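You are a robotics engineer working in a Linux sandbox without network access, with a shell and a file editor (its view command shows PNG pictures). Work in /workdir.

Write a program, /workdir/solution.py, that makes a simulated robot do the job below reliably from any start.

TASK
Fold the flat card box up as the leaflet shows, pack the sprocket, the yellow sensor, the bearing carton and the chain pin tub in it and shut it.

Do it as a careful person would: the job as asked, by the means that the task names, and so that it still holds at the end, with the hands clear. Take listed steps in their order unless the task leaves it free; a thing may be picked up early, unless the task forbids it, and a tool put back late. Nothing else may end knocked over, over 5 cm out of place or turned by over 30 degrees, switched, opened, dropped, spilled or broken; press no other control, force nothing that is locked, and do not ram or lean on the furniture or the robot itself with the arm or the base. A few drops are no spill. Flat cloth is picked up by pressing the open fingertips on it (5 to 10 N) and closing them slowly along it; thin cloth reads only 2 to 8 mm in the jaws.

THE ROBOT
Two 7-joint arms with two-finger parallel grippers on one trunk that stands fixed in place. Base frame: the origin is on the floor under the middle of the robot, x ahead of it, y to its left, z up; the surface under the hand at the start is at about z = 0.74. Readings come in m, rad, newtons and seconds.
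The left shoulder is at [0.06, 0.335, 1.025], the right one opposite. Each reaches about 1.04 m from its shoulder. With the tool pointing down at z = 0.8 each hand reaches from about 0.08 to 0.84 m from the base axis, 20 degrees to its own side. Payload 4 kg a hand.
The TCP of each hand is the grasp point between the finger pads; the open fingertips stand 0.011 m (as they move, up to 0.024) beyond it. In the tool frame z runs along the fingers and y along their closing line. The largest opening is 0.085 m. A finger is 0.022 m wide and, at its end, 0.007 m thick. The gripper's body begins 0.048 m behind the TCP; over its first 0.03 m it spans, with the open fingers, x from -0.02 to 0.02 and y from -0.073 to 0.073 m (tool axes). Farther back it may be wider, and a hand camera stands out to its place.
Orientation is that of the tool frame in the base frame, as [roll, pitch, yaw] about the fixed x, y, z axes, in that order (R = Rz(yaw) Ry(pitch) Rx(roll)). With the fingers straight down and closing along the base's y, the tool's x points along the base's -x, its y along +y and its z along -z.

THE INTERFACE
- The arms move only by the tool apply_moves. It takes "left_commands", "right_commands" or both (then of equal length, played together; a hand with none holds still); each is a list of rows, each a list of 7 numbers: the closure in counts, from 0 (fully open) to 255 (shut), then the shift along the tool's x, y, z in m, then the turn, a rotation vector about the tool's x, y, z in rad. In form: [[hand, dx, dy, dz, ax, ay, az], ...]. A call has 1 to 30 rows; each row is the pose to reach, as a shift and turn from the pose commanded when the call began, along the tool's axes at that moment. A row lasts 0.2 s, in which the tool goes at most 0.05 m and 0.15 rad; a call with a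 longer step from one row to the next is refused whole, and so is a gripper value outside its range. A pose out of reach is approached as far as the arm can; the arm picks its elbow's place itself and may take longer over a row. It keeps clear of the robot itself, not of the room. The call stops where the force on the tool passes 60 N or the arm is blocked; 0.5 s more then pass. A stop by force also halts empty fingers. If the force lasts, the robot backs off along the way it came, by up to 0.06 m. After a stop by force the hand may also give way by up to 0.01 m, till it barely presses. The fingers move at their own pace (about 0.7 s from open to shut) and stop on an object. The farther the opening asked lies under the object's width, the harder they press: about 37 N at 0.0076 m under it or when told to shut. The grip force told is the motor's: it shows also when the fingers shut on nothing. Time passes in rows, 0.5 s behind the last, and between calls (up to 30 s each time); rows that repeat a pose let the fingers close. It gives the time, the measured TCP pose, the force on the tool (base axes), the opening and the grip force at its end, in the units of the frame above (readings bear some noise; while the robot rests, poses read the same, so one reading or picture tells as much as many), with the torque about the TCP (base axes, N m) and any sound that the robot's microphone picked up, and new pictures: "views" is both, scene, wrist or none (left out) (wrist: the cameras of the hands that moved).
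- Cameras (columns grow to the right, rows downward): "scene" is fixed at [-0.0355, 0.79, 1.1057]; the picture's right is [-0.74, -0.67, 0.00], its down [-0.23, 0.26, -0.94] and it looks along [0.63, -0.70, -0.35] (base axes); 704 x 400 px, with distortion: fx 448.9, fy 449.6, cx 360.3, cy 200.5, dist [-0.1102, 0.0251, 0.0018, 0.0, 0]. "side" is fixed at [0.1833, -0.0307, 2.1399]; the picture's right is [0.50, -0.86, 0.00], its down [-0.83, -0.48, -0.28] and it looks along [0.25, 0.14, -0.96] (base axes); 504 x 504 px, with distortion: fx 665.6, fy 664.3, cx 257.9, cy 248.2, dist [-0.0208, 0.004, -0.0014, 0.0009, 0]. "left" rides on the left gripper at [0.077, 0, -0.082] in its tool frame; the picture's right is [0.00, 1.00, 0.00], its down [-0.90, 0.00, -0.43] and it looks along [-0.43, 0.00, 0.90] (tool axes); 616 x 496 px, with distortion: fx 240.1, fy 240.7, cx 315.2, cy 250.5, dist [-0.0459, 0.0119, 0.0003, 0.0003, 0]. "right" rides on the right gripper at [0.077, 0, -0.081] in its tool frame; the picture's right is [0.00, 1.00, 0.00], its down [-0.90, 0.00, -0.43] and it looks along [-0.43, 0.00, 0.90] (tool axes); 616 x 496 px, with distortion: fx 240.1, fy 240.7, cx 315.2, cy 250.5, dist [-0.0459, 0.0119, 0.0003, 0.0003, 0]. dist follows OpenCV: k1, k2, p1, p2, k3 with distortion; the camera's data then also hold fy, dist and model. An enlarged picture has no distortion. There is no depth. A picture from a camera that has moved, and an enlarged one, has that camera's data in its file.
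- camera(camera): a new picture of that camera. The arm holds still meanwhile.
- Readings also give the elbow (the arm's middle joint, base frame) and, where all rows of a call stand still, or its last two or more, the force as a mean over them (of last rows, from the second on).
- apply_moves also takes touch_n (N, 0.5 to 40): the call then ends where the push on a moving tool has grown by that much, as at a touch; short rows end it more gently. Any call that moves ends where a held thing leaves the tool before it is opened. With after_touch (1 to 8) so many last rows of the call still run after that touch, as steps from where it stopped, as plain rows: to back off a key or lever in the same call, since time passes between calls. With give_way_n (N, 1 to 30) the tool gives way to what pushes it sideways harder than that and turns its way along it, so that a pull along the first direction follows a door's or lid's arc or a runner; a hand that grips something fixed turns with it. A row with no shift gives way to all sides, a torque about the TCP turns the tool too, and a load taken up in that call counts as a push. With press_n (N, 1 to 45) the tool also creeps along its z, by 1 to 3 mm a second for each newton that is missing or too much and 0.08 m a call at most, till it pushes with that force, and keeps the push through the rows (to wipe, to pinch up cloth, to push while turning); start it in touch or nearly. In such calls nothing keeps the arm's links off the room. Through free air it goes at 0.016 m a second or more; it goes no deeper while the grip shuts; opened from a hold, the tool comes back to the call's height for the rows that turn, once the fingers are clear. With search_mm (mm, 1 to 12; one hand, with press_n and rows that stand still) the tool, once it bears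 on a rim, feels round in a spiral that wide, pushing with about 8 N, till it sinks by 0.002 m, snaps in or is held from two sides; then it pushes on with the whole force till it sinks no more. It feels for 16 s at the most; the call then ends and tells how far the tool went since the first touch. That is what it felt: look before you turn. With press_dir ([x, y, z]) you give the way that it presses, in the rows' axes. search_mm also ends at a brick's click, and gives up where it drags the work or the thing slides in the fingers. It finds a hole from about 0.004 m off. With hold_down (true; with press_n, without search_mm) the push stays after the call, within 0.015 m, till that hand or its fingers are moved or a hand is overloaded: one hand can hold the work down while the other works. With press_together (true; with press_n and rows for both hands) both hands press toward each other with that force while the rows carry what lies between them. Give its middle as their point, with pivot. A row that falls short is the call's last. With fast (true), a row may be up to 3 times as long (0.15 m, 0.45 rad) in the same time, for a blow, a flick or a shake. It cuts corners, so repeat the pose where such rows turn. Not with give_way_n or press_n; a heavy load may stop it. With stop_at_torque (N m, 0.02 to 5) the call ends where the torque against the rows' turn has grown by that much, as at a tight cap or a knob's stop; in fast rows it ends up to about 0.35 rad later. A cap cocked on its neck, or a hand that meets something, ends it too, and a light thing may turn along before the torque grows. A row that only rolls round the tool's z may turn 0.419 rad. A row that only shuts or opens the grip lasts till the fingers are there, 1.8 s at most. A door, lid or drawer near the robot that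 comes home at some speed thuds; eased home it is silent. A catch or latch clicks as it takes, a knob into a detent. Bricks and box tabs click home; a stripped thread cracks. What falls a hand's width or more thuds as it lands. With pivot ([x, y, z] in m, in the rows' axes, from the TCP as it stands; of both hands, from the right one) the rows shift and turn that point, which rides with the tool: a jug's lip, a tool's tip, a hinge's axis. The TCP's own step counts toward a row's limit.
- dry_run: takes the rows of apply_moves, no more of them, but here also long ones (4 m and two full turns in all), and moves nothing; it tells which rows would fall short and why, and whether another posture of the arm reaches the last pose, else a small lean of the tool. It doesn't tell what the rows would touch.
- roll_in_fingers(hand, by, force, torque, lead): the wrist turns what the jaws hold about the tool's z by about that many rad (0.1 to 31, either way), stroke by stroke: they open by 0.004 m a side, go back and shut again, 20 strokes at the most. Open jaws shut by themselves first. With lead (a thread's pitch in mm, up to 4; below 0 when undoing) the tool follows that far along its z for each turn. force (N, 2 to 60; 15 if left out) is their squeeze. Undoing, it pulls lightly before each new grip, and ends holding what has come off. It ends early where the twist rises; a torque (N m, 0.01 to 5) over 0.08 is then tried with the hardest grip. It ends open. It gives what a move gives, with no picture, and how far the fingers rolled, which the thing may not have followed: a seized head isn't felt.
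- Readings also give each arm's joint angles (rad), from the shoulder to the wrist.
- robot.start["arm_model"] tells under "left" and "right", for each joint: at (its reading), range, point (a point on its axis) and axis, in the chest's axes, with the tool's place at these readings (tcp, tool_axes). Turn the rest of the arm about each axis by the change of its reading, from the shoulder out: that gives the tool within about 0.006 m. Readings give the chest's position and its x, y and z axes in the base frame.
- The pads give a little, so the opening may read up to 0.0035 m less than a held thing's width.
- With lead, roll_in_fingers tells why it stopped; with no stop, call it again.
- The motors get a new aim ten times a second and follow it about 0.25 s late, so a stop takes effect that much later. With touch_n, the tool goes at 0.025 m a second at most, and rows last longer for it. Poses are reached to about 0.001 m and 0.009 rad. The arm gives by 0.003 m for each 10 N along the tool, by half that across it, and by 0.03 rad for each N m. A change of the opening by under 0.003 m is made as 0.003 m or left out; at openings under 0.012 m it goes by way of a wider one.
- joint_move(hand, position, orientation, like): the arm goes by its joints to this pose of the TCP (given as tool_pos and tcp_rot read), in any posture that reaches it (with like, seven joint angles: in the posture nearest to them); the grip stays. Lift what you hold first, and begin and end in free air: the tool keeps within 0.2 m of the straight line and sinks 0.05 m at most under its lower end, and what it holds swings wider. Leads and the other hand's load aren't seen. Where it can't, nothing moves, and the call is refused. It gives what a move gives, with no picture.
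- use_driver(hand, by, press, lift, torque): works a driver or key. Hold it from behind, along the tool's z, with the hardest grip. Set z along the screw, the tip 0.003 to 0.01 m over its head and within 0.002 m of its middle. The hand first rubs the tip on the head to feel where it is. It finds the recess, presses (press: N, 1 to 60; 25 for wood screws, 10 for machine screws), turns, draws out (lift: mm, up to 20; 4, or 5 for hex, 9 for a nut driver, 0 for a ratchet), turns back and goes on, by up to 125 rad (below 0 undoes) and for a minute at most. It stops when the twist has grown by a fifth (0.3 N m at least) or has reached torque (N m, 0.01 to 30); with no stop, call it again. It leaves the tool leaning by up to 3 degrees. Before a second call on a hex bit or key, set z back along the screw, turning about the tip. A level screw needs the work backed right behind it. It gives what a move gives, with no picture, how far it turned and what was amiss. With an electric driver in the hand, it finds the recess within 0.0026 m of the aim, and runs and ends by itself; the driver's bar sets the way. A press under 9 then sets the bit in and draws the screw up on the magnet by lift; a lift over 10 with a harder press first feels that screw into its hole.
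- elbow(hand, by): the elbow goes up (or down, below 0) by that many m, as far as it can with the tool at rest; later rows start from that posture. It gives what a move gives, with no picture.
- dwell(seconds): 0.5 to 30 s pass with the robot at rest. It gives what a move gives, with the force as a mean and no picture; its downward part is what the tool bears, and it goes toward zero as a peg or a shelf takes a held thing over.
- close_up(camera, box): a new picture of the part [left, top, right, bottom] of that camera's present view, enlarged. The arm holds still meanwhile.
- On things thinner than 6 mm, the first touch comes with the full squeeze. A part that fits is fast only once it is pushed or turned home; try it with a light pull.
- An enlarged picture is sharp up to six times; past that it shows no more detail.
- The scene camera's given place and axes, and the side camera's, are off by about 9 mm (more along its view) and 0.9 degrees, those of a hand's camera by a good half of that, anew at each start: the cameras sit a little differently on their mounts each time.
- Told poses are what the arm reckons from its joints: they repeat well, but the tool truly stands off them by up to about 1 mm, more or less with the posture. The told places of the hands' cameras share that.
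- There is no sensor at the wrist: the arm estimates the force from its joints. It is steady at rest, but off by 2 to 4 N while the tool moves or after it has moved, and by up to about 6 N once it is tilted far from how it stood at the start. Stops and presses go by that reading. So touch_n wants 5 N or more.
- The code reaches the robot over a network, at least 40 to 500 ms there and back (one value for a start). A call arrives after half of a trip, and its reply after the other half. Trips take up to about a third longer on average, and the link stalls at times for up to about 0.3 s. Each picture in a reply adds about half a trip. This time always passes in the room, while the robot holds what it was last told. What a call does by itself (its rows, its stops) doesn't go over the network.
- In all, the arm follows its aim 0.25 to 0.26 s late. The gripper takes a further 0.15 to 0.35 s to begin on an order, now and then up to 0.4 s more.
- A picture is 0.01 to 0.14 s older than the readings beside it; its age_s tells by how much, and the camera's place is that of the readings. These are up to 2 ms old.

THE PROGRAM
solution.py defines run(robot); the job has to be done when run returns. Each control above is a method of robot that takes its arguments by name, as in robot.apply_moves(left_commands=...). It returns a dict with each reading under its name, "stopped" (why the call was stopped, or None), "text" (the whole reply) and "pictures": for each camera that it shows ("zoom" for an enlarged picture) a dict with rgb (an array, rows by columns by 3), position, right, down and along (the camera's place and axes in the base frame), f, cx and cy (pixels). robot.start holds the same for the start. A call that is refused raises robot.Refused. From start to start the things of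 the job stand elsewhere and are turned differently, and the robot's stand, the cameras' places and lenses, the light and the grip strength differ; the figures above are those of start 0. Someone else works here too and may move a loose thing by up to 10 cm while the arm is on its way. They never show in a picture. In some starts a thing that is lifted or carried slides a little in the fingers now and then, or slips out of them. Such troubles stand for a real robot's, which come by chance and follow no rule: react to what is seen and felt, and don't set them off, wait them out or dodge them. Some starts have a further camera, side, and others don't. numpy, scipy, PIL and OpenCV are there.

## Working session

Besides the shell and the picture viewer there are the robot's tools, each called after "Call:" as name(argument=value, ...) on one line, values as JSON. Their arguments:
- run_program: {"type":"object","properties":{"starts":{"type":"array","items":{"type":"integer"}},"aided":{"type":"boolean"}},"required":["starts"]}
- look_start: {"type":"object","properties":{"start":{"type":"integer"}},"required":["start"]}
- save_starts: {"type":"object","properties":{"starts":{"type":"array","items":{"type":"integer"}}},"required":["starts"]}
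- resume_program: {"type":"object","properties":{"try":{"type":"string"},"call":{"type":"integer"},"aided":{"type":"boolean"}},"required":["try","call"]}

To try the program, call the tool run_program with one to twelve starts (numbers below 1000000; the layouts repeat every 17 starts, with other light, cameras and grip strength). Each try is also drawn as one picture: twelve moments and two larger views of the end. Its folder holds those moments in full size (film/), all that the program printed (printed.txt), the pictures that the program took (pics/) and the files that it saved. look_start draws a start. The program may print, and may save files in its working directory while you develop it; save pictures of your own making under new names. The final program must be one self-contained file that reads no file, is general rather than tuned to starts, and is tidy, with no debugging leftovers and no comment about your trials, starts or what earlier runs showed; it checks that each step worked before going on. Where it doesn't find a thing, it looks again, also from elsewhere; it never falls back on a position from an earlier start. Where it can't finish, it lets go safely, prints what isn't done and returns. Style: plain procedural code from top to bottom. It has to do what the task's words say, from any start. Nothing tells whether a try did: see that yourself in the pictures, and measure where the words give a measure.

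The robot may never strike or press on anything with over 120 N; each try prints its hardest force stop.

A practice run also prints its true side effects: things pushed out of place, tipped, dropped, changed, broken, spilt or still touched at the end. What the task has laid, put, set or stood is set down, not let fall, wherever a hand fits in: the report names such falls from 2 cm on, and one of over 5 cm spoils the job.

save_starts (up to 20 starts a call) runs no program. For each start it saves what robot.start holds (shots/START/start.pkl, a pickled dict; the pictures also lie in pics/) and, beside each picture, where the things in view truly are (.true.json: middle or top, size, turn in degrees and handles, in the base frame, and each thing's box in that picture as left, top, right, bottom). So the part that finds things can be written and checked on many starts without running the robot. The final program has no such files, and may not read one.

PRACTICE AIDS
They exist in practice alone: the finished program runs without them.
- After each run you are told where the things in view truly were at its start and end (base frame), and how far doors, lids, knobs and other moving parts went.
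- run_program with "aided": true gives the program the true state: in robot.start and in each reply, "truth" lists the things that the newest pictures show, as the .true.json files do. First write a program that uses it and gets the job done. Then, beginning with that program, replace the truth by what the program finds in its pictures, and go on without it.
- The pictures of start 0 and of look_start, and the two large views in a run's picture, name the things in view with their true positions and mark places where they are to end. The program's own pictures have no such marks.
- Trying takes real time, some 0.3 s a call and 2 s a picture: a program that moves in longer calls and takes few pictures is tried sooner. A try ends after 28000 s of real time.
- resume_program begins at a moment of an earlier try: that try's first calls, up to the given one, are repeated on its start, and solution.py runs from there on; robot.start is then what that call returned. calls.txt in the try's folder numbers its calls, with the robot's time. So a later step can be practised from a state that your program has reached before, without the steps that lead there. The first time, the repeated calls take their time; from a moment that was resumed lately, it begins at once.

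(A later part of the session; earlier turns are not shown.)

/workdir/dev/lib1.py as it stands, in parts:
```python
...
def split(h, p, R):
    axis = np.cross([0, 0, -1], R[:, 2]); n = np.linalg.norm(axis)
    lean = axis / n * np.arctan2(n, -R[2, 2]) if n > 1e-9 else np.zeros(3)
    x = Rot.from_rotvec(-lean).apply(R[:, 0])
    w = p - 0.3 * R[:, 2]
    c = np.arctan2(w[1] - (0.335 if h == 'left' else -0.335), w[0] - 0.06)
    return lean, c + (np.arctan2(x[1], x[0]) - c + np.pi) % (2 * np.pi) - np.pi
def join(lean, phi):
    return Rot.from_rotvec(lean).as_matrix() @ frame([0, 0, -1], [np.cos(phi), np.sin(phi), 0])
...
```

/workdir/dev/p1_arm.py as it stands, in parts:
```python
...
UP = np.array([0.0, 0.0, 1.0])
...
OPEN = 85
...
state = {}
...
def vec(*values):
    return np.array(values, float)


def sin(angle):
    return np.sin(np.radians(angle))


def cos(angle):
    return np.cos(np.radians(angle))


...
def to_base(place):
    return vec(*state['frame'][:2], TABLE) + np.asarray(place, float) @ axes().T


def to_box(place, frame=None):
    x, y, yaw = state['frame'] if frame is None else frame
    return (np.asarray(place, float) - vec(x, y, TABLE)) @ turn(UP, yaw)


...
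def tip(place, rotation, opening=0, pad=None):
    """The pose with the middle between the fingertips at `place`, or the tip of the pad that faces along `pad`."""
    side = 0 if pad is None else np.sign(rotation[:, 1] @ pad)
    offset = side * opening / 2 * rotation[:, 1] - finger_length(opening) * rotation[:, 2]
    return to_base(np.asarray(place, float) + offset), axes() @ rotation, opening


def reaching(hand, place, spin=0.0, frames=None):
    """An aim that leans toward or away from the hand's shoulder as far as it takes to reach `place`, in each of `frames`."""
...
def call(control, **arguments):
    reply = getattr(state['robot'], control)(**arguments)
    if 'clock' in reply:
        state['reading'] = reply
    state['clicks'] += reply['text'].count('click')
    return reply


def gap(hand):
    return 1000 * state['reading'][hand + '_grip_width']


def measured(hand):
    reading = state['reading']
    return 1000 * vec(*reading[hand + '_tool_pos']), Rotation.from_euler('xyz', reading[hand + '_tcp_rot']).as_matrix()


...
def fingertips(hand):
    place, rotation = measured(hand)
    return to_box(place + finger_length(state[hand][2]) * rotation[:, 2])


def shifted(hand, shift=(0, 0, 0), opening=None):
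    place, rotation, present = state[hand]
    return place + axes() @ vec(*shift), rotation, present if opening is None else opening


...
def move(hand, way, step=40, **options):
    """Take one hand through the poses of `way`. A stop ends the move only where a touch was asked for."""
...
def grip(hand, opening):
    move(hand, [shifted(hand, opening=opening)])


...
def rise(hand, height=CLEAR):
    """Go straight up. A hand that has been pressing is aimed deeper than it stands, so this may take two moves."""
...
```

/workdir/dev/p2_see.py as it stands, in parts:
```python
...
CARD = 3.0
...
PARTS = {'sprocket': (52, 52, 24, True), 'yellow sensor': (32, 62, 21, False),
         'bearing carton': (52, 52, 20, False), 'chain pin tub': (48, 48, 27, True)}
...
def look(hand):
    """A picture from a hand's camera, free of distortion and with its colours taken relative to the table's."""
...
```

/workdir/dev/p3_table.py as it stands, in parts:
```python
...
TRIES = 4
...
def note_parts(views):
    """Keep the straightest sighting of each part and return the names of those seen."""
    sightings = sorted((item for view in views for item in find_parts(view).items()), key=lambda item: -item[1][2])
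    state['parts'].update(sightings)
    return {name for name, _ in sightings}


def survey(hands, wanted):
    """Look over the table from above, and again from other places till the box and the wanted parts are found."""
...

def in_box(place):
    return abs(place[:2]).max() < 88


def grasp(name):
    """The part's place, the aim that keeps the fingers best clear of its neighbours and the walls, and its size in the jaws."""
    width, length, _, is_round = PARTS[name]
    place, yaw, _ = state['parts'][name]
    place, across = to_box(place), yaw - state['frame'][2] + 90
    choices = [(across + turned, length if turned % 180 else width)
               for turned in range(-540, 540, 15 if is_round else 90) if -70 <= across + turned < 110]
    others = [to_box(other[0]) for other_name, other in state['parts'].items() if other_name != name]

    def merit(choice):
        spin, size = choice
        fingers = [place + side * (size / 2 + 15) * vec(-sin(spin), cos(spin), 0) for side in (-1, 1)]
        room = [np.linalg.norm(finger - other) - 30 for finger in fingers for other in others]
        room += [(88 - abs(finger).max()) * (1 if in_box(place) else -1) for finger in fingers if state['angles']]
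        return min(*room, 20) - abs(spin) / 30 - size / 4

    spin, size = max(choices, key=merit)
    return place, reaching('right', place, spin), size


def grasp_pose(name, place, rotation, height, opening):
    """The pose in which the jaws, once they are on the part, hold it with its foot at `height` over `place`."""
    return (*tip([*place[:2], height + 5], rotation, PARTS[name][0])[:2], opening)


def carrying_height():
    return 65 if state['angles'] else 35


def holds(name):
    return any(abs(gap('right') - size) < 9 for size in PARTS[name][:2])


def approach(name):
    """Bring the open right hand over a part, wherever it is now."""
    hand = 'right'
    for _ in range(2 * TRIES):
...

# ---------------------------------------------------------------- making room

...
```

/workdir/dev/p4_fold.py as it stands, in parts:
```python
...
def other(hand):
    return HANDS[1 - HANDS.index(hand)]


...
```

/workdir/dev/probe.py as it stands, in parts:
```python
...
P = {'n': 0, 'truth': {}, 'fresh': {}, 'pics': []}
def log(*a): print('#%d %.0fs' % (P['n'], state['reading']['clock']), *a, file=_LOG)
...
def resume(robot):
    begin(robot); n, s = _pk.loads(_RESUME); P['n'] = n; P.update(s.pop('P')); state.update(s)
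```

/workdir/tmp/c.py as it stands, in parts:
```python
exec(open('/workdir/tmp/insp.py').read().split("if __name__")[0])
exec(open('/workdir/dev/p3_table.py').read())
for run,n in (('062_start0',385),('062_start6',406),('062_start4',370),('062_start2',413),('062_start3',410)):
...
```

```bash
cd /workdir && python3 - <<'E'
s=open('dev/p3_table.py').read()
i=s.index('def in_box('); j=s.index('# ---------------------------------------------------------------- making room')
s=s[:i]+'''def in_box(place):
    return abs(place[:2]).max() < 88


def carrying_height():
    return 65 if state['angles'] else 35


def holds(name):
    return any(abs(gap('right') - size) < 9 for size in PARTS[name][:2])


def grasp(name):
    """The part's place, the spin that keeps the jaws level and clear of its neighbours and the walls, and its size in the jaws."""
    width, length, _, is_round = PARTS[name]
    place, yaw, _ = state['parts'][name]
    place, across = to_box(place), yaw - state['frame'][2] + 90
    choices = [(across + turned, length if turned % 180 else width)
               for turned in range(-540, 540, 15 if is_round else 90) if -70 <= across + turned < 110]
    others = [to_box(other[0]) for other_name, other in state['parts'].items() if other_name != name]

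    def merit(choice):
        spin, size = choice
        fingers = [place + side * (size / 2 + 15) * vec(-sin(spin), cos(spin), 0) for side in (-1, 1)]
        room = [np.linalg.norm(finger - other) - 30 for finger in fingers for other in others]
        room += [(88 - abs(finger).max()) * (1 if in_box(place) else -1) for finger in fingers if state['angles']]
        return min(*room, 20) - abs(spin) / 30 - size / 4 - 30 * abs(reaching('right', place, spin)[2, 1])

    return place, *max(choices, key=merit)


def grasp_pose(name, place, spin, height, opening):
    """The pose in which the jaws, once they are on the part, hold it deep and with its foot at `height` over `place`."""
    width = PARTS[name][0]
    rotation = reaching('right', vec(*place[:2], 0), spin)
    corner = 11 * abs(rotation[2, 0]) + (width / 2 + 7) * abs(rotation[2, 1])
    return *tip([*place[:2], height + corner + 1], rotation, width)[:2], opening


def approach(name):
    """Bring the open right hand over a part, wherever it is now."""
    hand = 'right'
    for _ in range(2 * TRIES):
        place, spin, _ = grasp(name)
        rise(hand, 70)
        for pose in (grasp_pose(name, place, spin, 72, OPEN), tip(place + [-40, 0, 190], reaching(hand, place + 190 * UP), OPEN)):
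            move(hand, [pose])
            if name in note_parts([look(hand)]):
                if np.linalg.norm(grasp(name)[0] - place) < 10:
                    return
                break
        else:
            survey([hand], [name])
    raise RuntimeError(f'the {name} cannot be found')


def pick(name, place, spin, size):
    """Take a part and lift it. Tells whether the right hand holds it."""
    hand = 'right'
    low = 54 if state['angles'] else 36
    move(hand, [grasp_pose(name, place, spin, height, size + 20) for height in (72, low, low)])
    if move(hand, [grasp_pose(name, place, spin, CARD * in_box(place), size + 20)], touch_n=8)['stopped']:
        return False
    grip(hand, 0)
    if holds(name):
        move(hand, [shifted(hand, carrying_height() * UP)], step=25)
    return holds(name)


def put(name, place, spin):
    """Take the held part to `place` and lower it by touch. Tells whether it got down, and lifts it again if not.

    It goes into the box straight across the front wall, so that it is over a wall as little as can be.
    """
    hand, floor = 'right', CARD * in_box(place)
    here = fingertips(hand)
    entry = [(here[0], min(here[1], -135)), (place[0], -135)] if in_box(place) and not in_box(here) else []
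    way = [grasp_pose(name, point, spin, carrying_height(), 0) for point in entry + [place]]
    move(hand, way, step=25)
    if not holds(name):
        return False
    move(hand, [grasp_pose(name, place, spin, floor, 0)], step=4, touch_n=7)
    if fingertips(hand)[2] > floor + 15:
        move(hand, way[-1:], step=25)
        return False
    state['parts'][name] = (to_base(place), 0, 0)
    return holds(name)


def carry(name, spot, spin):
    """Move a part to `spot`, or back if something is in the way there. Tells whether it was set down and is seen on the spot."""
    hand = 'right'
    approach(name)
    origin, first_spin, size = grasp(name)
    arrived = pick(name, origin, first_spin, size) and put(name, spot, spin)
    if not arrived and holds(name):
        put(name, origin, first_spin)
    grip(hand, max(size, gap(hand)) + 9)
    rise(hand)
    move(hand, [tip(spot + [-50, 0, 150], reaching(hand, spot + 150 * UP), OPEN)])
    return name in note_parts([look(hand)]) and arrived and np.linalg.norm(to_box(state['parts'][name][0]) - spot) < 12


'''+s[j:]
open('dev/p3_table.py','w').write(s)
E
python3 -V; cat > dev/r1.py <<'E'
def run(robot):
    resume(robot)
    P['truth'] = {'x': 1}
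    name = 'sprocket'
    def w(tag):
        call('camera', camera='right'); T = P['truth']; t = T[name]; p, R = measured('right')
        log(tag, 'in tool', (1000 * vec(*t['centre']) - p) @ R, 'tilt', t['tilt'], 'w%.1f' % gap('right'), 'lean %.0f' % np.degrees(np.arccos(-R[2, 2])))
    for k in range(6):
        approach(name)
        place, spin, size = grasp(name)
        ok = pick(name, place, spin, size); w('lifted')
        if k == 0: call('close_up', camera='right', box=[230, 250, 400, 390]); call('camera', camera='scene')
        if not ok:
            grip('right', 70); continue
        goal = to_box([690 + 30 * (k % 2), -100 + 40 * (k % 2), 740])
        move('right', [grasp_pose(name, goal, 45, 65, 0), grasp_pose(name, place, spin, 65, 0)], step=25); w('carried')
        put(name, place, spin); grip('right', 62); rise('right')
E
./mk 072_start119 282
```

```text
Python 3.13.15
ok
```

Call:
resume_program(try="072_start119", call=282, aided=true)

```text
start 119: the program ran to its end; ended at 795 s after 80 calls; force stops 0; side effects: none; picture: runs/074_start119/film.png
truly, at the start (base frame, m): flat card box middle [0.524, 0.112, 0.741], turned 34.0 degrees; sprocket middle [0.779, -0.047, 0.752], turned 47.0 degrees; flat card box inside top [0.523, 0.113, 0.743], turned 34.0 degrees; yellow sensor middle [0.587, -0.145, 0.75], turned -126.0 degrees; bearing carton middle [0.432, -0.214, 0.75], turned -14.0 degrees; chain pin tub middle [0.563, -0.245, 0.753], turned -176.0 degrees; flat card box back wall middle [0.46, 0.208, 0.741], turned to -0.0 degrees (shut 90.0, open 0.0); flat card box right side middle [0.62, 0.176, 0.741], turned to 0.0 degrees (shut 90.0, open 0.0); flat card box right back ear middle [0.556,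 0.272, 0.741], turned to 0.0 degrees (shut 90.0, open 0.0); flat card box left side middle [0.427, 0.048, 0.741], turned to 0.0 degrees (shut 90.0, open 0.0); flat card box left back ear middle [0.364, 0.144, 0.741], turned to 0.0 degrees (shut 90.0, open 0.0); flat card box front wall middle [0.588, 0.015, 0.741], turned to -0.0 degrees (shut 90.0, open 0.0); flat card box lid middle [0.398, 0.3, 0.741], turned to -0.0 degrees (shut 90.0, open 0.0); flat card box right front ear middle [0.685, 0.078, 0.741], turned to -0.0 degrees (shut 90.0, open 0.0); flat card box wall top middle [0.603, -0.007, 0.741], turned to -0.0 degrees (shut 90.0, open 0.0); flat card box right lid wing middle [0.485, 0.361, 0.741], turned to 0.0 degrees (shut 90.0, open 0.0)
truly, at the end (base frame, m): flat card box middle [0.531, 0.098, 0.741], turned 1.0 degrees; sprocket middle [0.785, -0.052, 0.752], turned 48.0 degrees; flat card box inside top [0.531, 0.1, 0.743], turned 1.0 degrees; yellow sensor middle [0.653, -0.207, 0.75], turned 124.0 degrees; bearing carton middle [0.432, -0.214, 0.75], turned -14.0 degrees; chain pin tub middle [0.563, -0.245, 0.753], turned -176.0 degrees; flat card box lid flap middle [0.528, 0.377, 0.875], turned to 64.7 degrees (shut 90.0, open 0.0); flat card box right side middle [0.622, 0.099, 0.766], turned to 89.7 degrees (shut 90.0, open 0.0); flat card box left lid wing middle [0.441, 0.297, 0.829], turned to 89.2 degrees (shut 90.0, open 0.0); flat card box wall top middle [0.532, 0.009, 0.789], turned to 94.5 degrees (shut 90.0, open 0.0); flat card box front wall middle [0.532, 0.006, 0.766], turned to 89.4 degrees (shut 90.0, open 0.0); flat card box inner wall middle [0.532, 0.013, 0.765], turned to 84.7 degrees (shut 90.0, open 0.0); flat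 card box lid middle [0.528, 0.305, 0.811], turned to -1.2 degrees (shut 90.0, open 0.0); leaflet middle [0.96, 0.181, 0.873], turned -89.0 degrees; flat card box right back ear middle [0.594, 0.187, 0.766], turned to 90.0 degrees (shut 90.0, open 0.0); flat card box right lid wing middle [0.615, 0.299, 0.829], turned to 91.4 degrees (shut 90.0, open 0.0)
truly, parts that move: flat card box back wall turns from 90 (shut) to 0 (open) degrees: -0 at the start, -0 to 31.9 on the way, 31.9 at the end; flat card box right side turns from 90 (shut) to 0 (open) degrees: 0 at the start, 0 to 89.7 on the way, 89.7 at the end; flat card box right back ear turns from 90 (shut) to 0 (open) degrees: 0 at the start, 0 to 90 on the way, 90 at the end; flat card box left side turns from 90 (shut) to 0 (open) degrees: 0 at the start, 0 to 89.7 on the way, 89.7 at the end; flat card box left back ear turns from 90 (shut) to 0 (open) degrees: 0 at the start, 0 to 89.8 on the way, 89.8 at the end; flat card box front wall turns from 90 (shut) to 0 (open) degrees: -0 at the start, -0 to 89.4 on the way, 89.4 at the end; flat card box lid turns from 90 (shut) to 0 (open) degrees: -0 at the start, -1.2 to -0 on the way, -1.2 at the end; flat card box right front ear turns from 90 (shut) to 0 (open) degrees: -0 at the start, -0 to 89.6 on the way, 89.6 at the end
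```

```bash
cd /workdir && ./lg | grep -v "moved" | cut -c1-120
```

```text
== runs/074_start119
#288 688s pick sprocket True w52.4 g22 vis err [0 1] tilt 0
#289 688s lifted in tool [2.5 0.4 12.7] tilt 0 w52.4 lean 15
#293 692s carried in tool [2.7 0.9 14.1] tilt 0 w52.4 lean 15
#295 697s put sprocket True z1.7
#303 708s pick sprocket True w52.4 g23 vis err [1 0] tilt 0
#304 708s lifted in tool [-0.1 -0 13.1] tilt 0 w52.4 lean 15
#306 710s carried in tool [2.2 0.1 15.7] tilt 2 w52.4 lean 15
#308 716s put sprocket True z4.6
#316 727s pick sprocket True w52.4 g23 vis err [1 1] tilt 0
#317 727s lifted in tool [1.8 0.7 15.3] tilt 0 w52.4 lean 18
#319 730s carried in tool [1.5 1.2 14.6] tilt 0 w52.4 lean 18
#321 735s put sprocket True z2.8
#329 746s pick sprocket True w52.4 g23 vis err [-1 0] tilt 0
#330 746s lifted in tool [2.3 0.6 14.3] tilt 0 w52.4 lean 18
#332 749s carried in tool [2 0.7 14.4] tilt 0 w52.4 lean 18
#334 754s put sprocket True z2.6
#342 766s pick sprocket True w52.4 g23 vis err [-1 0] tilt 0
#343 766s lifted in tool [2.4 0.4 14.5] tilt 0 w52.4 lean 18
#345 768s carried in tool [1.7 0.2 15.3] tilt 0 w52.4 lean 18
#347 773s put sprocket True z3.0
#355 784s pick sprocket True w52.4 g22 vis err [0 1] tilt 0
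#356 784s lifted in tool [1.5 0.4 13.5] tilt 0 w52.4 lean 18
#358 787s carried in tool [1 0.9 14.3] tilt 0 w52.4 lean 18
#360 792s put sprocket True z2.2
```

```bash
cd /workdir && for n in sprocket "chain pin tub" "bearing carton" "yellow sensor"; do echo $n; cat runs/0[3-7]*/log.txt | grep "pick $n" | grep -o "w[0-9.]*" | grep -v '^w$' | sort | uniq -c | tr '\n' ' '; echo; done; grep -l "pick sprocket True w53" runs/*/log.txt; grep -A2 "pick sprocket True w5[34]" runs/06*/log.txt runs/072*/log.txt | cut -c1-150 | head -20; ls runs/074_start119/pics | grep png | head -5
```

```text
sprocket
      4 w0.0       2 w52.0       1 w52.1       1 w52.2       1 w52.3      45 w52.4       6 w52.5       3 w53.2       1 w53.3       2 w53.6       1 w72.4 
chain pin tub
      1 w46.7       2 w46.8       1 w46.9       1 w47.1       3 w47.2       2 w47.3       1 w47.4       6 w47.5      14 w47.6       4 w47.7       1 w68.0 
bearing carton
      3 w0.0       2 w51.8       6 w51.9      21 w52.0      14 w52.1       1 w52.2       2 w52.4       1 w52.5       1 w52.8       2 w53.2       4 w54.7 
yellow sensor
      1 w31.8       9 w31.9      24 w32.0       9 w32.1       1 w32.6       1 w62.9       2 w63.2 
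runs/049_start0/log.txt
runs/062_start0/log.txt
runs/072_start119/log.txt
runs/073_start119/log.txt
runs/062_start0/log.txt:#308 826s pick sprocket True w53.6 g36 vis err [2. 0.] tilt 0
runs/062_start0/log.txt-#315 838s carry sprocket True to [494.  50.] off [-2.  5.] vis err [-2.  0.] tilt 0
runs/062_start0/log.txt-#317 841s inspect r ok [533.1  84.2  -0.2]  err[1. 1.] y0.2 true: lid=-1.1
--
runs/072_start119/log.txt:#288 689s pick sprocket True w53.2 g22 
runs/072_start119/log.txt-#289 690s    says: stopped in row 4 (right hand): the held thing left the tool; 
runs/072_start119/log.txt-#290 694s put sprocket False z66.0
--
runs/072_start119/log.txt:#319 730s pick sprocket True w53.6 g23 
runs/072_start119/log.txt-#320 732s    says: stopped in row 8 (right hand): the held thing left the tool; 
runs/072_start119/log.txt-#321 735s put sprocket False z66.3
328_right.png
330_right.png
335_right.png
336_zoom.png
337_scene.png
```

```bash
cd /workdir && ./mk probe && python3 - <<'E'
import glob,re,numpy as np
for key in ('NS','NW','FWg','tuck'):
    row=[]
    for d in sorted(glob.glob('runs/06[2-4]*')+glob.glob('runs/072*')):
        L=[l for l in open(d+'/log.txt') if 'inspect l ok' in l and (' '+key[:4].replace('g','')+'~') in l]
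        seq=[]
        prev=None
        for l in L:
            f=np.array(re.search(r'\[([^\]]*)\]',l).group(1).split(),float); a=float(re.search(r'~(-?[\d.]+)',l).group(1))
            n=int(l.split()[0][1:])
            if prev is not None and n-prev[1]==8: seq.append('%d(%+.0f,%+.0f)'%(a,*(f-prev[0])[:2]))
            prev=(f,n)
        row.append(d.split('start')[1]+':'+' '.join(seq))
    print(key,' | '.join(row))
E
```

```text
ok
NS 0:15(+7,+3) | 1:16(+9,+2) | 2:-1(+1,+1) 13(+4,+2) | 3:-1(+1,+1) 15(+4,+1) | 4:15(+8,+3) | 6:12(+7,+3) | 1:-1(+2,+1) 17(+8,+1) | 10:-1(+1,+1) 13(+4,+1) | 5:14(+6,+3) | 7:0(+1,+1) 0(+0,+0) 15(+5,+1) | 8:-1(+1,+1) 13(+4,+1) | 9:15(+8,+3) | 113:13(+7,+2) | 114:0(+1,+1) 14(+4,+1) | 115:-2(+1,+1) 10(+4,+2) | 116:11(+6,+3) | 117:13(+8,+3) | 118:14(+7,+3) | 119:14(+6,+3) | 121:13(+7,+3) | 122:14(+9,+3) | 123:-1(+1,+1) 14(+5,+2) | 125:14(+7,+3) | 131:14(+7,+3)
NW 0:0(+7,+1) 12(+2,+0) | 1: | 2:0(+8,+1) 14(+1,-0) | 3:14(+9,+1) | 4:13(+10,+0) | 6:12(+8,+2) | 1:10(+10,+0) | 10:10(+8,+1) | 5:0(+1,+0) 8(+7,-0) | 7:12(+10,+0) | 8:-1(+8,+0) 11(+1,-0) | 9:9(+8,+1) | 113:41(+9,+2) | 114:-1(+9,+1) 13(+0,+0) | 115:10(+8,+1) | 116:13(+9,+1) | 117:-1(+1,+1) 10(+9,+0) | 118:11(+8,+0) | 119:11(+8,+1) | 121:-1(+7,+1) -1(+1,+0) 4(+0,+0) | 122:16(+11,+0) | 123:12(+8,+1) | 125:13(+9,+1) | 131:14(+8,+1)
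FWg 0:22(+0,+1) | 1: | 2:30(+3,+1) | 3:-1(-1,+1) 26(-1,+0) | 4:27(-0,+1) | 6:27(+4,+1) | 1:26(-0,+0) | 10:30(+0,+0) | 5:26(+0,+1) | 7:28(+0,+1) | 8:27(-0,+1) | 9:26(+0,+0) | 113:-1(-0,+1) 29(+0,+0) | 114:29(+0,+1) | 115:5(-1,+1) | 116:-3(+4,+0) 22(-0,+1) | 117:28(-1,+1) | 118:28(+0,+0) | 119:27(-0,+1) | 121:29(+1,+1) | 122:24(+1,+1) | 123:30(-1,+1) | 125:24(+0,+0) | 131:23(+0,+1)
tuck 0:10(+1,-1) | 1: | 2:12(-0,-0) | 3:13(-0,-0) | 4:10(+0,-1) | 6:14(+0,-1) | 1:-1(+1,+0) 8(+1,-0) | 10:8(-0,+0) | 5:-2(+1,+0) 8(+0,-1) | 7:-1(+0,+0) 9(+1,-0) | 8:8(+2,-0) | 9:8(-0,-0) | 113:7(+1,-1) | 114:-3(-0,+0) 11(+1,-1) | 115:-2(+1,+1) -2(+2,+0) 8(-2,-0) | 116:15(+0,-1) | 117:6(+0,+0) | 118:-2(+0,+0) -3(-0,+0) 11(+0,-1) | 119:7(+1,-0) | 121:10(+0,-0) | 122:14(-2,+1) | 123:7(+1,-1) | 125:11(+1,-1) | 131:9(+1,-1)
```

Call:
run_program(starts=[136,137,139,141,143,145])

```text
start 136: the program ran to its end; ended at 845 s after 373 calls; force stops 0; side effects: none; picture: runs/075_start136/film.png
truly, at the start (base frame, m): flat card box middle [0.524, 0.112, 0.741], turned 34.0 degrees; sprocket middle [0.779, -0.047, 0.752], turned 47.0 degrees; flat card box inside top [0.523, 0.113, 0.743], turned 34.0 degrees; yellow sensor middle [0.587, -0.145, 0.75], turned -126.0 degrees; bearing carton middle [0.432, -0.214, 0.75], turned -14.0 degrees; chain pin tub middle [0.563, -0.245, 0.753], turned -176.0 degrees; flat card box back wall middle [0.46, 0.208, 0.741], turned to -0.0 degrees (shut 90.0, open 0.0); flat card box right back ear middle [0.556, 0.272, 0.741], turned to 0.0 degrees (shut 90.0, open 0.0); flat card box right side middle [0.62, 0.176, 0.741], turned to 0.0 degrees (shut 90.0, open 0.0); flat card box lid middle [0.398, 0.3, 0.741], turned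 to -0.0 degrees (shut 90.0, open 0.0); flat card box right lid wing middle [0.485, 0.361, 0.741], turned to 0.0 degrees (shut 90.0, open 0.0); flat card box left back ear middle [0.364, 0.144, 0.741], turned to 0.0 degrees (shut 90.0, open 0.0); flat card box left side middle [0.427, 0.048, 0.741], turned to 0.0 degrees (shut 90.0, open 0.0); flat card box left lid wing middle [0.309, 0.244, 0.741], turned to 0.0 degrees (shut 90.0, open 0.0); flat card box front wall middle [0.588, 0.015, 0.741], turned to -0.0 degrees (shut 90.0, open 0.0); flat card box right front ear middle [0.685, 0.078, 0.741], turned to -0.0 degrees (shut 90.0, open 0.0)
truly, at the end (base frame, m): flat card box middle [0.532, 0.095, 0.741], turned 1.0 degrees; sprocket middle [0.49, 0.133, 0.755], turned 78.0 degrees; flat card box inside top [0.532, 0.097, 0.743], turned 1.0 degrees; yellow sensor middle [0.572, 0.137, 0.753], turned -90.0 degrees; bearing carton middle [0.496, 0.06, 0.753], turned 90.0 degrees; chain pin tub middle [0.573, 0.065, 0.756], turned -130.0 degrees; flat card box left front ear middle [0.47, 0.007, 0.766], turned to 89.6 degrees (shut 90.0, open 0.0); flat card box wall top middle [0.532, 0.007, 0.79], turned to 90.1 degrees (shut 90.0, open 0.0); flat card box front wall middle [0.532, 0.004, 0.766], turned to 89.4 degrees (shut 90.0, open 0.0); flat card box inner wall middle [0.532, 0.011, 0.766], turned to 89.0 degrees (shut 90.0, open 0.0); flat card box lid flap middle [0.532, 0.015, 0.77], turned to 87.0 degrees (shut 90.0, open 0.0); flat card box left back ear middle [0.466, 0.183, 0.766], turned to 89.7 degrees (shut 90.0, open 0.0); flat card box back wall middle [0.531, 0.188, 0.766], turned to 87.4 degrees (shut 90.0, open 0.0); flat card box right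 front ear middle [0.595, 0.008, 0.766], turned to 89.6 degrees (shut 90.0, open 0.0); flat card box left side middle [0.44, 0.095, 0.766], turned to 89.2 degrees (shut 90.0, open 0.0); flat card box left lid wing middle [0.445, 0.099, 0.771], turned to 89.8 degrees (shut 90.0, open 0.0)
truly, parts that move: flat card box back wall turns from 90 (shut) to 0 (open) degrees: -0 at the start, -1.9 to 87.4 on the way, 87.4 at the end; flat card box right back ear turns from 90 (shut) to 0 (open) degrees: 0 at the start, -21.1 to 157.2 on the way, 89.5 at the end; flat card box right side turns from 90 (shut) to 0 (open) degrees: 0 at the start, 0 to 143.7 on the way, 89.2 at the end; flat card box lid turns from 90 (shut) to 0 (open) degrees: -0 at the start, -1.2 to 92.6 on the way, 92.6 at the end; flat card box right lid wing turns from 90 (shut) to 0 (open) degrees: 0 at the start, 0 to 153 on the way, 91.2 at the end; flat card box left back ear turns from 90 (shut) to 0 (open) degrees: 0 at the start, -21.2 to 157.8 on the way, 89.7 at the end; flat card box left side turns from 90 (shut) to 0 (open) degrees: 0 at the start, 0 to 143.7 on the way, 89.2 at the end; flat card box left lid wing turns from 90 (shut) to 0 (open) degrees: 0 at the start, 0 to 155.3 on the way, 89.8 at the end
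The box is folded, packed and shut.

start 137: the program ran to its end; ended at 956 s after 405 calls; force stops 0; side effects: none; picture: runs/075_start137/film.png
truly, at the start (base frame, m): flat card box middle [0.525, 0.14, 0.741], turned -27.0 degrees; sprocket middle [0.546, -0.14, 0.752], turned -57.0 degrees; flat card box inside top [0.526, 0.142, 0.743], turned -27.0 degrees; yellow sensor middle [0.441, -0.159, 0.75], turned -142.0 degrees; bearing carton middle [0.687, -0.186, 0.75], turned 45.0 degrees; chain pin tub middle [0.706, -0.275, 0.753], turned -173.0 degrees; flat card box back wall middle [0.579, 0.243, 0.741], turned to -0.0 degrees (shut 90.0, open 0.0); flat card box left side middle [0.423, 0.194, 0.741], turned to 0.0 degrees (shut 90.0, open 0.0); flat card box left back ear middle [0.476, 0.296, 0.741], turned to 0.0 degrees (shut 90.0, open 0.0); flat card box right side middle [0.628, 0.087, 0.741], turned to 0.0 degrees (shut 90.0, open 0.0); flat card box front wall middle [0.472, 0.038, 0.741], turned to -0.0 degrees (shut 90.0, open 0.0); flat card box wall top middle [0.459, 0.013, 0.741], turned to -0.0 degrees (shut 90.0, open 0.0); flat card box right back ear middle [0.681, 0.189, 0.741], turned to 0.0 degrees (shut 90.0, open 0.0); flat card box left front ear middle [0.369, 0.089, 0.741], turned to -0.0 degrees (shut 90.0, open 0.0); flat card box inner wall middle [0.447, -0.011, 0.741], turned to 0.0 degrees (shut 90.0, open 0.0); flat card box right front ear middle [0.574, -0.017, 0.741], turned to -0.0 degrees (shut 90.0, open 0.0)
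truly, at the end (base frame, m): flat card box middle [0.533, 0.095, 0.741], turned -2.0 degrees; sprocket middle [0.493, 0.133, 0.755], turned -11.0 degrees; flat card box inside top [0.533, 0.097, 0.743], turned -2.0 degrees; yellow sensor middle [0.576, 0.134, 0.753], turned -92.0 degrees; bearing carton middle [0.497, 0.061, 0.753], turned 177.0 degrees; chain pin tub middle [0.573, 0.061, 0.756], turned -85.0 degrees; flat card box left front ear middle [0.467, 0.009, 0.766], turned to 89.6 degrees (shut 90.0, open 0.0); flat card box wall top middle [0.53, 0.007, 0.789], turned to 91.8 degrees (shut 90.0, open 0.0); flat card box front wall middle [0.53, 0.003, 0.766], turned to 89.4 degrees (shut 90.0, open 0.0); flat card box inner wall middle [0.53, 0.01, 0.766], turned to 87.3 degrees (shut 90.0, open 0.0); flat card box lid flap middle [0.53, 0.015, 0.767], turned to 86.2 degrees (shut 90.0, open 0.0); flat card box left back ear middle [0.472, 0.186, 0.766], turned to 89.4 degrees (shut 90.0, open 0.0); flat card box right front ear middle [0.592, 0.004, 0.766], turned to 89.6 degrees (shut 90.0, open 0.0); flat card box back wall middle [0.536, 0.188, 0.766], turned to 87.4 degrees (shut 90.0, open 0.0); flat card box left side middle [0.441, 0.098, 0.766], turned to 89.4 degrees (shut 90.0, open 0.0); flat card box left lid wing middle [0.446, 0.102, 0.769], turned to 89.6 degrees (shut 90.0, open 0.0)
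truly, parts that move: flat card box back wall turns from 90 (shut) to 0 (open) degrees: -0 at the start, -1.8 to 87.4 on the way, 87.4 at the end; flat card box left side turns from 90 (shut) to 0 (open) degrees: 0 at the start, 0 to 146.6 on the way, 89.4 at the end; flat card box left back ear turns from 90 (shut) to 0 (open) degrees: 0 at the start, -27.9 to 156.6 on the way, 89.4 at the end; flat card box right side turns from 90 (shut) to 0 (open) degrees: 0 at the start, 0 to 143 on the way, 89.4 at the end; flat card box front wall turns from 90 (shut) to 0 (open) degrees: -0 at the start, -0.1 to 90.5 on the way, 89.4 at the end; flat card box wall top turns from 90 (shut) to 0 (open) degrees: -0 at the start, -0.1 to 96.7 on the way, 91.8 at the end; flat card box right back ear turns from 90 (shut) to 0 (open) degrees: 0 at the start, -19.4 to 157.2 on the way, 89.4 at the end; flat card box left front ear turns from 90 (shut) to 0 (open) degrees: -0 at the start, -27.9 to 158.1 on the way, 89.6 at the end
The box is folded, packed and shut.

start 139: the program ran to its end; ended at 999 s after 436 calls; force stops 0; side effects: none; picture: runs/075_start139/film.png
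truly, at the start (base frame, m): flat card box middle [0.399, 0.15, 0.741], turned -23.0 degrees; sprocket middle [0.647, -0.079, 0.752], turned 9.0 degrees; flat card box inside top [0.399, 0.151, 0.743], turned -23.0 degrees; yellow sensor middle [0.311, -0.225, 0.75], turned 96.0 degrees; bearing carton middle [0.417, -0.088, 0.75], turned 38.0 degrees; chain pin tub middle [0.419, -0.177, 0.753], turned 0.0 degrees; flat card box right back ear middle [0.55, 0.21, 0.741], turned to 0.0 degrees (shut 90.0, open 0.0); flat card box back wall middle [0.444, 0.256, 0.741], turned to -0.0 degrees (shut 90.0, open 0.0); flat card box right side middle [0.505, 0.104, 0.741], turned to 0.0 degrees (shut 90.0, open 0.0); flat card box right lid wing middle [0.586, 0.319, 0.741], turned to 0.0 degrees (shut 90.0, open 0.0); leaflet middle [0.769, 0.195, 0.873], turned -97.0 degrees; flat card box lid middle [0.487, 0.358, 0.741], turned to 0.0 degrees (shut 90.0, open 0.0); flat card box left back ear middle [0.337, 0.301, 0.741], turned to 0.0 degrees (shut 90.0, open 0.0); flat card box right front ear middle [0.459, -0.004, 0.741], turned to -0.0 degrees (shut 90.0, open 0.0); flat card box left side middle [0.292, 0.195, 0.741], turned to 0.0 degrees (shut 90.0, open 0.0); flat card box front wall middle [0.353, 0.043, 0.741], turned to -0.0 degrees (shut 90.0, open 0.0)
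truly, at the end (base frame, m): flat card box middle [0.501, 0.135, 0.741], turned -2.0 degrees; sprocket middle [0.459, 0.172, 0.755], turned 60.0 degrees; flat card box inside top [0.501, 0.137, 0.743], turned -2.0 degrees; yellow sensor middle [0.537, 0.175, 0.753], turned 88.0 degrees; bearing carton middle [0.464, 0.098, 0.753], turned 179.0 degrees; chain pin tub middle [0.54, 0.101, 0.756], turned 43.0 degrees; flat card box left back ear middle [0.438, 0.225, 0.766], turned to 89.4 degrees (shut 90.0, open 0.0); flat card box back wall middle [0.503, 0.228, 0.766], turned to 87.3 degrees (shut 90.0, open 0.0); flat card box wall top middle [0.498, 0.047, 0.79], turned to 87.9 degrees (shut 90.0, open 0.0); flat card box left front ear middle [0.436, 0.048, 0.766], turned to 89.6 degrees (shut 90.0, open 0.0); flat card box front wall middle [0.498, 0.043, 0.766], turned to 89.4 degrees (shut 90.0, open 0.0); flat card box right back ear middle [0.568, 0.222, 0.766], turned to 89.4 degrees (shut 90.0, open 0.0); flat card box inner wall middle [0.499, 0.051, 0.766], turned to 91.3 degrees (shut 90.0, open 0.0); flat card box lid flap middle [0.499, 0.055, 0.77], turned to 86.9 degrees (shut 90.0, open 0.0); flat card box right front ear middle [0.561, 0.045, 0.766], turned to 89.6 degrees (shut 90.0, open 0.0); flat card box left lid wing middle [0.414, 0.141, 0.771], turned to 89.9 degrees (shut 90.0, open 0.0)
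truly, parts that move: flat card box right back ear turns from 90 (shut) to 0 (open) degrees: 0 at the start, -14.3 to 157.5 on the way, 89.4 at the end; flat card box back wall turns from 90 (shut) to 0 (open) degrees: -0 at the start, -1.7 to 87.3 on the way, 87.3 at the end; flat card box right side turns from 90 (shut) to 0 (open) degrees: 0 at the start, 0 to 141.4 on the way, 89.2 at the end; flat card box right lid wing turns from 90 (shut) to 0 (open) degrees: 0 at the start, 0 to 149.9 on the way, 88.9 at the end; flat card box lid turns from 90 (shut) to 0 (open) degrees: 0 at the start, -1.3 to 92.7 on the way, 92.7 at the end; flat card box left back ear turns from 90 (shut) to 0 (open) degrees: 0 at the start, -27.9 to 156.2 on the way, 89.4 at the end; flat card box right front ear turns from 90 (shut) to 0 (open) degrees: -0 at the start, -14.4 to 159.2 on the way, 89.6 at the end; flat card box left side turns from 90 (shut) to 0 (open) degrees: 0 at the start, 0 to 146.7 on the way, 89.2 at the end
The box is folded, packed and shut.

start 141: the program ran to its end; ended at 857 s after 372 calls; force stops 0; side effects: none; picture: runs/075_start141/film.png
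truly, at the start (base frame, m): flat card box middle [0.459, 0.078, 0.741], turned 40.0 degrees; sprocket middle [0.337, -0.108, 0.752], turned 111.0 degrees; flat card box inside top [0.458, 0.079, 0.743], turned 40.0 degrees; yellow sensor middle [0.39, -0.355, 0.75], turned -165.0 degrees; bearing carton middle [0.567, -0.165, 0.75], turned 2.0 degrees; chain pin tub middle [0.33, -0.222, 0.753], turned -44.0 degrees; flat card box back wall middle [0.384, 0.167, 0.741], turned to -0.0 degrees (shut 90.0, open 0.0); flat card box right side middle [0.548, 0.153, 0.741], turned to 0.0 degrees (shut 90.0, open 0.0); flat card box left side middle [0.371, 0.004, 0.741], turned to 0.0 degrees (shut 90.0, open 0.0); flat card box front wall middle [0.534, -0.01, 0.741], turned to -0.0 degrees (shut 90.0, open 0.0); flat card box right back ear middle [0.473, 0.241, 0.741], turned to 0.0 degrees (shut 90.0, open 0.0); flat card box left back ear middle [0.297, 0.092, 0.741], turned to 0.0 degrees (shut 90.0, open 0.0); flat card box wall top middle [0.551, -0.031, 0.741], turned to -0.0 degrees (shut 90.0, open 0.0); flat card box right front ear middle [0.623, 0.063, 0.741], turned to -0.0 degrees (shut 90.0, open 0.0); flat card box left front ear middle [0.447, -0.086, 0.741], turned to -0.0 degrees (shut 90.0, open 0.0); flat card box inner wall middle [0.569, -0.052, 0.741], turned to 0.0 degrees (shut 90.0, open 0.0)
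truly, at the end (base frame, m): flat card box middle [0.499, 0.138, 0.741], turned 0.0 degrees; sprocket middle [0.458, 0.177, 0.755], turned 151.0 degrees; flat card box inside top [0.499, 0.14, 0.743], turned 0.0 degrees; yellow sensor middle [0.533, 0.18, 0.753], turned 90.0 degrees; bearing carton middle [0.463, 0.104, 0.753], turned 90.0 degrees; chain pin tub middle [0.541, 0.108, 0.756], turned 1.0 degrees; flat card box left back ear middle [0.435, 0.227, 0.766], turned to 89.4 degrees (shut 90.0, open 0.0); flat card box back wall middle [0.5, 0.231, 0.766], turned to 87.4 degrees (shut 90.0, open 0.0); flat card box wall top middle [0.499, 0.05, 0.789], turned to 92.0 degrees (shut 90.0, open 0.0); flat card box left front ear middle [0.437, 0.05, 0.766], turned to 89.6 degrees (shut 90.0, open 0.0); flat card box front wall middle [0.499, 0.046, 0.766], turned to 89.4 degrees (shut 90.0, open 0.0); flat card box inner wall middle [0.499, 0.053, 0.766], turned to 87.2 degrees (shut 90.0, open 0.0); flat card box lid flap middle [0.499, 0.058, 0.766], turned to 85.8 degrees (shut 90.0, open 0.0); flat card box lid middle [0.499, 0.145, 0.787], turned to 93.9 degrees (shut 90.0, open 0.0); flat card box left lid wing middle [0.412, 0.143, 0.769], turned to 90.1 degrees (shut 90.0, open 0.0); flat card box left side middle [0.408, 0.138, 0.766], turned to 89.4 degrees (shut 90.0, open 0.0)
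truly, parts that move: flat card box back wall turns from 90 (shut) to 0 (open) degrees: -0 at the start, -1.9 to 87.4 on the way, 87.4 at the end; flat card box right side turns from 90 (shut) to 0 (open) degrees: 0 at the start, 0 to 143.2 on the way, 89.4 at the end; flat card box left side turns from 90 (shut) to 0 (open) degrees: 0 at the start, 0 to 143.9 on the way, 89.4 at the end; flat card box front wall turns from 90 (shut) to 0 (open) degrees: -0 at the start, -0.1 to 90.5 on the way, 89.4 at the end; flat card box right back ear turns from 90 (shut) to 0 (open) degrees: 0 at the start, -20 to 156.4 on the way, 89.4 at the end; flat card box left back ear turns from 90 (shut) to 0 (open) degrees: 0 at the start, -21.9 to 157.2 on the way, 89.4 at the end; flat card box wall top turns from 90 (shut) to 0 (open) degrees: -0 at the start, -0.3 to 94.7 on the way, 92 at the end; flat card box right front ear turns from 90 (shut) to 0 (open) degrees: -0 at the start, -20 to 158.2 on the way, 89.6 at the end
The box is folded, packed and shut.

start 143: the program ran to its end; ended at 850 s after 361 calls; force stops 0; side effects: none; picture: runs/075_start143/film.png
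truly, at the start (base frame, m): flat card box middle [0.564, 0.136, 0.741], turned 26.0 degrees; sprocket middle [0.54, -0.089, 0.752], turned 130.0 degrees; flat card box inside top [0.563, 0.137, 0.743], turned 26.0 degrees; yellow sensor middle [0.415, -0.216, 0.75], turned -128.0 degrees; bearing carton middle [0.616, -0.291, 0.75], turned 136.0 degrees; chain pin tub middle [0.512, -0.189, 0.753], turned 88.0 degrees; flat card box left side middle [0.46, 0.084, 0.741], turned to 0.0 degrees (shut 90.0, open 0.0); flat card box back wall middle [0.512, 0.24, 0.741], turned to -0.0 degrees (shut 90.0, open 0.0); flat card box front wall middle [0.615, 0.032, 0.741], turned to -0.0 degrees (shut 90.0, open 0.0); flat card box left back ear middle [0.409, 0.188, 0.741], turned to 0.0 degrees (shut 90.0, open 0.0); flat card box left front ear middle [0.512, -0.021, 0.741], turned to -0.0 degrees (shut 90.0, open 0.0); flat card box right side middle [0.667, 0.187, 0.741], turned to 0.0 degrees (shut 90.0, open 0.0); flat card box wall top middle [0.627, 0.008, 0.741], turned to -0.0 degrees (shut 90.0, open 0.0); flat card box inner wall middle [0.639, -0.017, 0.741], turned to 0.0 degrees (shut 90.0, open 0.0); flat card box right back ear middle [0.616, 0.29, 0.741], turned to 0.0 degrees (shut 90.0, open 0.0); flat card box right front ear middle [0.719, 0.082, 0.741], turned to -0.0 degrees (shut 90.0, open 0.0)
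truly, at the end (base frame, m): flat card box middle [0.535, 0.094, 0.741], turned 0.0 degrees; sprocket middle [0.493, 0.132, 0.755], turned 172.0 degrees; flat card box inside top [0.535, 0.096, 0.743], turned 0.0 degrees; yellow sensor middle [0.577, 0.135, 0.753], turned -90.0 degrees; bearing carton middle [0.498, 0.062, 0.753], turned -90.0 degrees; chain pin tub middle [0.575, 0.063, 0.756], turned 132.0 degrees; flat card box left front ear middle [0.472, 0.006, 0.766], turned to 89.6 degrees (shut 90.0, open 0.0); flat card box wall top middle [0.535, 0.006, 0.79], turned to 89.0 degrees (shut 90.0, open 0.0); flat card box front wall middle [0.535, 0.002, 0.766], turned to 89.4 degrees (shut 90.0, open 0.0); flat card box inner wall middle [0.535, 0.01, 0.766], turned to 90.2 degrees (shut 90.0, open 0.0); flat card box lid flap middle [0.535, 0.014, 0.767], turned to 86.3 degrees (shut 90.0, open 0.0); flat card box left back ear middle [0.47, 0.183, 0.766], turned to 89.4 degrees (shut 90.0, open 0.0); flat card box back wall middle [0.535, 0.187, 0.766], turned to 87.4 degrees (shut 90.0, open 0.0); flat card box right front ear middle [0.597, 0.006, 0.766], turned to 89.6 degrees (shut 90.0, open 0.0); flat card box left side middle [0.443, 0.094, 0.766], turned to 89.4 degrees (shut 90.0, open 0.0); flat card box left lid wing middle [0.448, 0.099, 0.769], turned to 89.6 degrees (shut 90.0, open 0.0)
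truly, parts that move: flat card box left side turns from 90 (shut) to 0 (open) degrees: 0 at the start, 0 to 144.5 on the way, 89.4 at the end; flat card box back wall turns from 90 (shut) to 0 (open) degrees: -0 at the start, -1.9 to 87.4 on the way, 87.4 at the end; flat card box front wall turns from 90 (shut) to 0 (open) degrees: -0 at the start, -0.1 to 90.6 on the way, 89.4 at the end; flat card box left back ear turns from 90 (shut) to 0 (open) degrees: 0 at the start, -23.5 to 158 on the way, 89.4 at the end; flat card box left front ear turns from 90 (shut) to 0 (open) degrees: -0 at the start, -23.5 to 160.1 on the way, 89.6 at the end; flat card box right side turns from 90 (shut) to 0 (open) degrees: 0 at the start, 0 to 144 on the way, 89.4 at the end; flat card box wall top turns from 90 (shut) to 0 (open) degrees: -0 at the start, -0.2 to 91 on the way, 89 at the end; flat card box inner wall turns from 90 (shut) to 0 (open) degrees: 0 at the start, 0 to 125.2 on the way, 90.2 at the end
The box is folded, packed and shut.

start 145: the program ran to its end; ended at 1196 s after 478 calls; force stops 2, the hardest at 66 N; side effects: none; picture: runs/075_start145/film.png
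truly, at the start (base frame, m): flat card box middle [0.483, 0.163, 0.741], turned 24.0 degrees; sprocket middle [0.518, -0.147, 0.752], turned 112.0 degrees; flat card box inside top [0.482, 0.165, 0.743], turned 24.0 degrees; yellow sensor middle [0.571, -0.069, 0.75], turned -80.0 degrees; bearing carton middle [0.48, -0.268, 0.75], turned 56.0 degrees; chain pin tub middle [0.654, -0.276, 0.753], turned -14.0 degrees; flat card box right side middle [0.589, 0.21, 0.741], turned to 0.0 degrees (shut 90.0, open 0.0); flat card box front wall middle [0.529, 0.057, 0.741], turned to -0.0 degrees (shut 90.0, open 0.0); flat card box wall top middle [0.54, 0.032, 0.741], turned to -0.0 degrees (shut 90.0, open 0.0); flat card box right front ear middle [0.636, 0.102, 0.741], turned to -0.0 degrees (shut 90.0, open 0.0); flat card box back wall middle [0.436, 0.269, 0.741], turned to -0.0 degrees (shut 90.0, open 0.0); flat card box left side middle [0.377, 0.117, 0.741], turned to 0.0 degrees (shut 90.0, open 0.0); flat card box inner wall middle [0.551, 0.008, 0.741], turned to 0.0 degrees (shut 90.0, open 0.0); flat card box right back ear middle [0.542, 0.315, 0.741], turned to 0.0 degrees (shut 90.0, open 0.0); flat card box left front ear middle [0.424, 0.009, 0.741], turned to -0.0 degrees (shut 90.0, open 0.0); leaflet middle [0.801, 0.19, 0.873], turned -88.0 degrees
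truly, at the end (base frame, m): flat card box middle [0.51, 0.125, 0.741], turned -1.0 degrees; sprocket middle [0.467, 0.162, 0.755], turned 156.0 degrees; flat card box inside top [0.51, 0.127, 0.743], turned -1.0 degrees; yellow sensor middle [0.555, 0.165, 0.753], turned -92.0 degrees; bearing carton middle [0.473, 0.087, 0.753], turned 178.0 degrees; chain pin tub middle [0.55, 0.089, 0.756], turned 31.0 degrees; flat card box left lid wing middle [0.424, 0.201, 0.858], turned to 87.0 degrees (shut 90.0, open 0.0); flat card box lid middle [0.512, 0.217, 0.861], turned to 56.9 degrees (shut 90.0, open 0.0); flat card box lid flap middle [0.511, 0.176, 0.957], turned to 22.9 degrees (shut 90.0, open 0.0); flat card box left back ear middle [0.447, 0.215, 0.766], turned to 89.4 degrees (shut 90.0, open 0.0); flat card box back wall middle [0.512, 0.231, 0.761], turned to 52.4 degrees (shut 90.0, open 0.0); flat card box wall top middle [0.508, 0.036, 0.79], turned to 86.7 degrees (shut 90.0, open 0.0); flat card box right lid wing middle [0.597, 0.197, 0.858], turned to 93.7 degrees (shut 90.0, open 0.0); flat card box left front ear middle [0.445, 0.038, 0.766], turned to 89.6 degrees (shut 90.0, open 0.0); flat card box front wall middle [0.508, 0.033, 0.766], turned to 89.4 degrees (shut 90.0, open 0.0); flat card box inner wall middle [0.508, 0.04, 0.766], turned to 92.5 degrees (shut 90.0, open 0.0)
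truly, parts that move: flat card box right side turns from 90 (shut) to 0 (open) degrees: 0 at the start, 0 to 142.6 on the way, 89.2 at the end; flat card box front wall turns from 90 (shut) to 0 (open) degrees: -0 at the start, -0.1 to 90.6 on the way, 89.4 at the end; flat card box wall top turns from 90 (shut) to 0 (open) degrees: -0 at the start, -0.2 to 91.1 on the way, 86.7 at the end; flat card box right front ear turns from 90 (shut) to 0 (open) degrees: -0 at the start, -18.3 to 159.6 on the way, 89.6 at the end; flat card box back wall turns from 90 (shut) to 0 (open) degrees: -0 at the start, -1.8 to 86.1 on the way, 52.4 at the end; flat card box left side turns from 90 (shut) to 0 (open) degrees: 0 at the start, 0 to 146.4 on the way, 89 at the end; flat card box inner wall turns from 90 (shut) to 0 (open) degrees: 0 at the start, 0 to 129.7 on the way, 92.5 at the end; flat card box right back ear turns from 90 (shut) to 0 (open) degrees: 0 at the start, -18.3 to 157.1 on the way, 90.1 at the end
Trouble with shutting the box: the left hand could not finish a move (stopped in row 14 (left hand): the force on the tool passed its limit at 65 N (the readings are from after the stop); the commanded pose is now the measured one).
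Trouble with shutting the box: the left hand could not finish a move (stopped in row 15 (left hand): the force on the tool passed its limit at 66 N (the readings are from after the stop); the commanded pose is now the measured one).
Not done: shutting the box.
```

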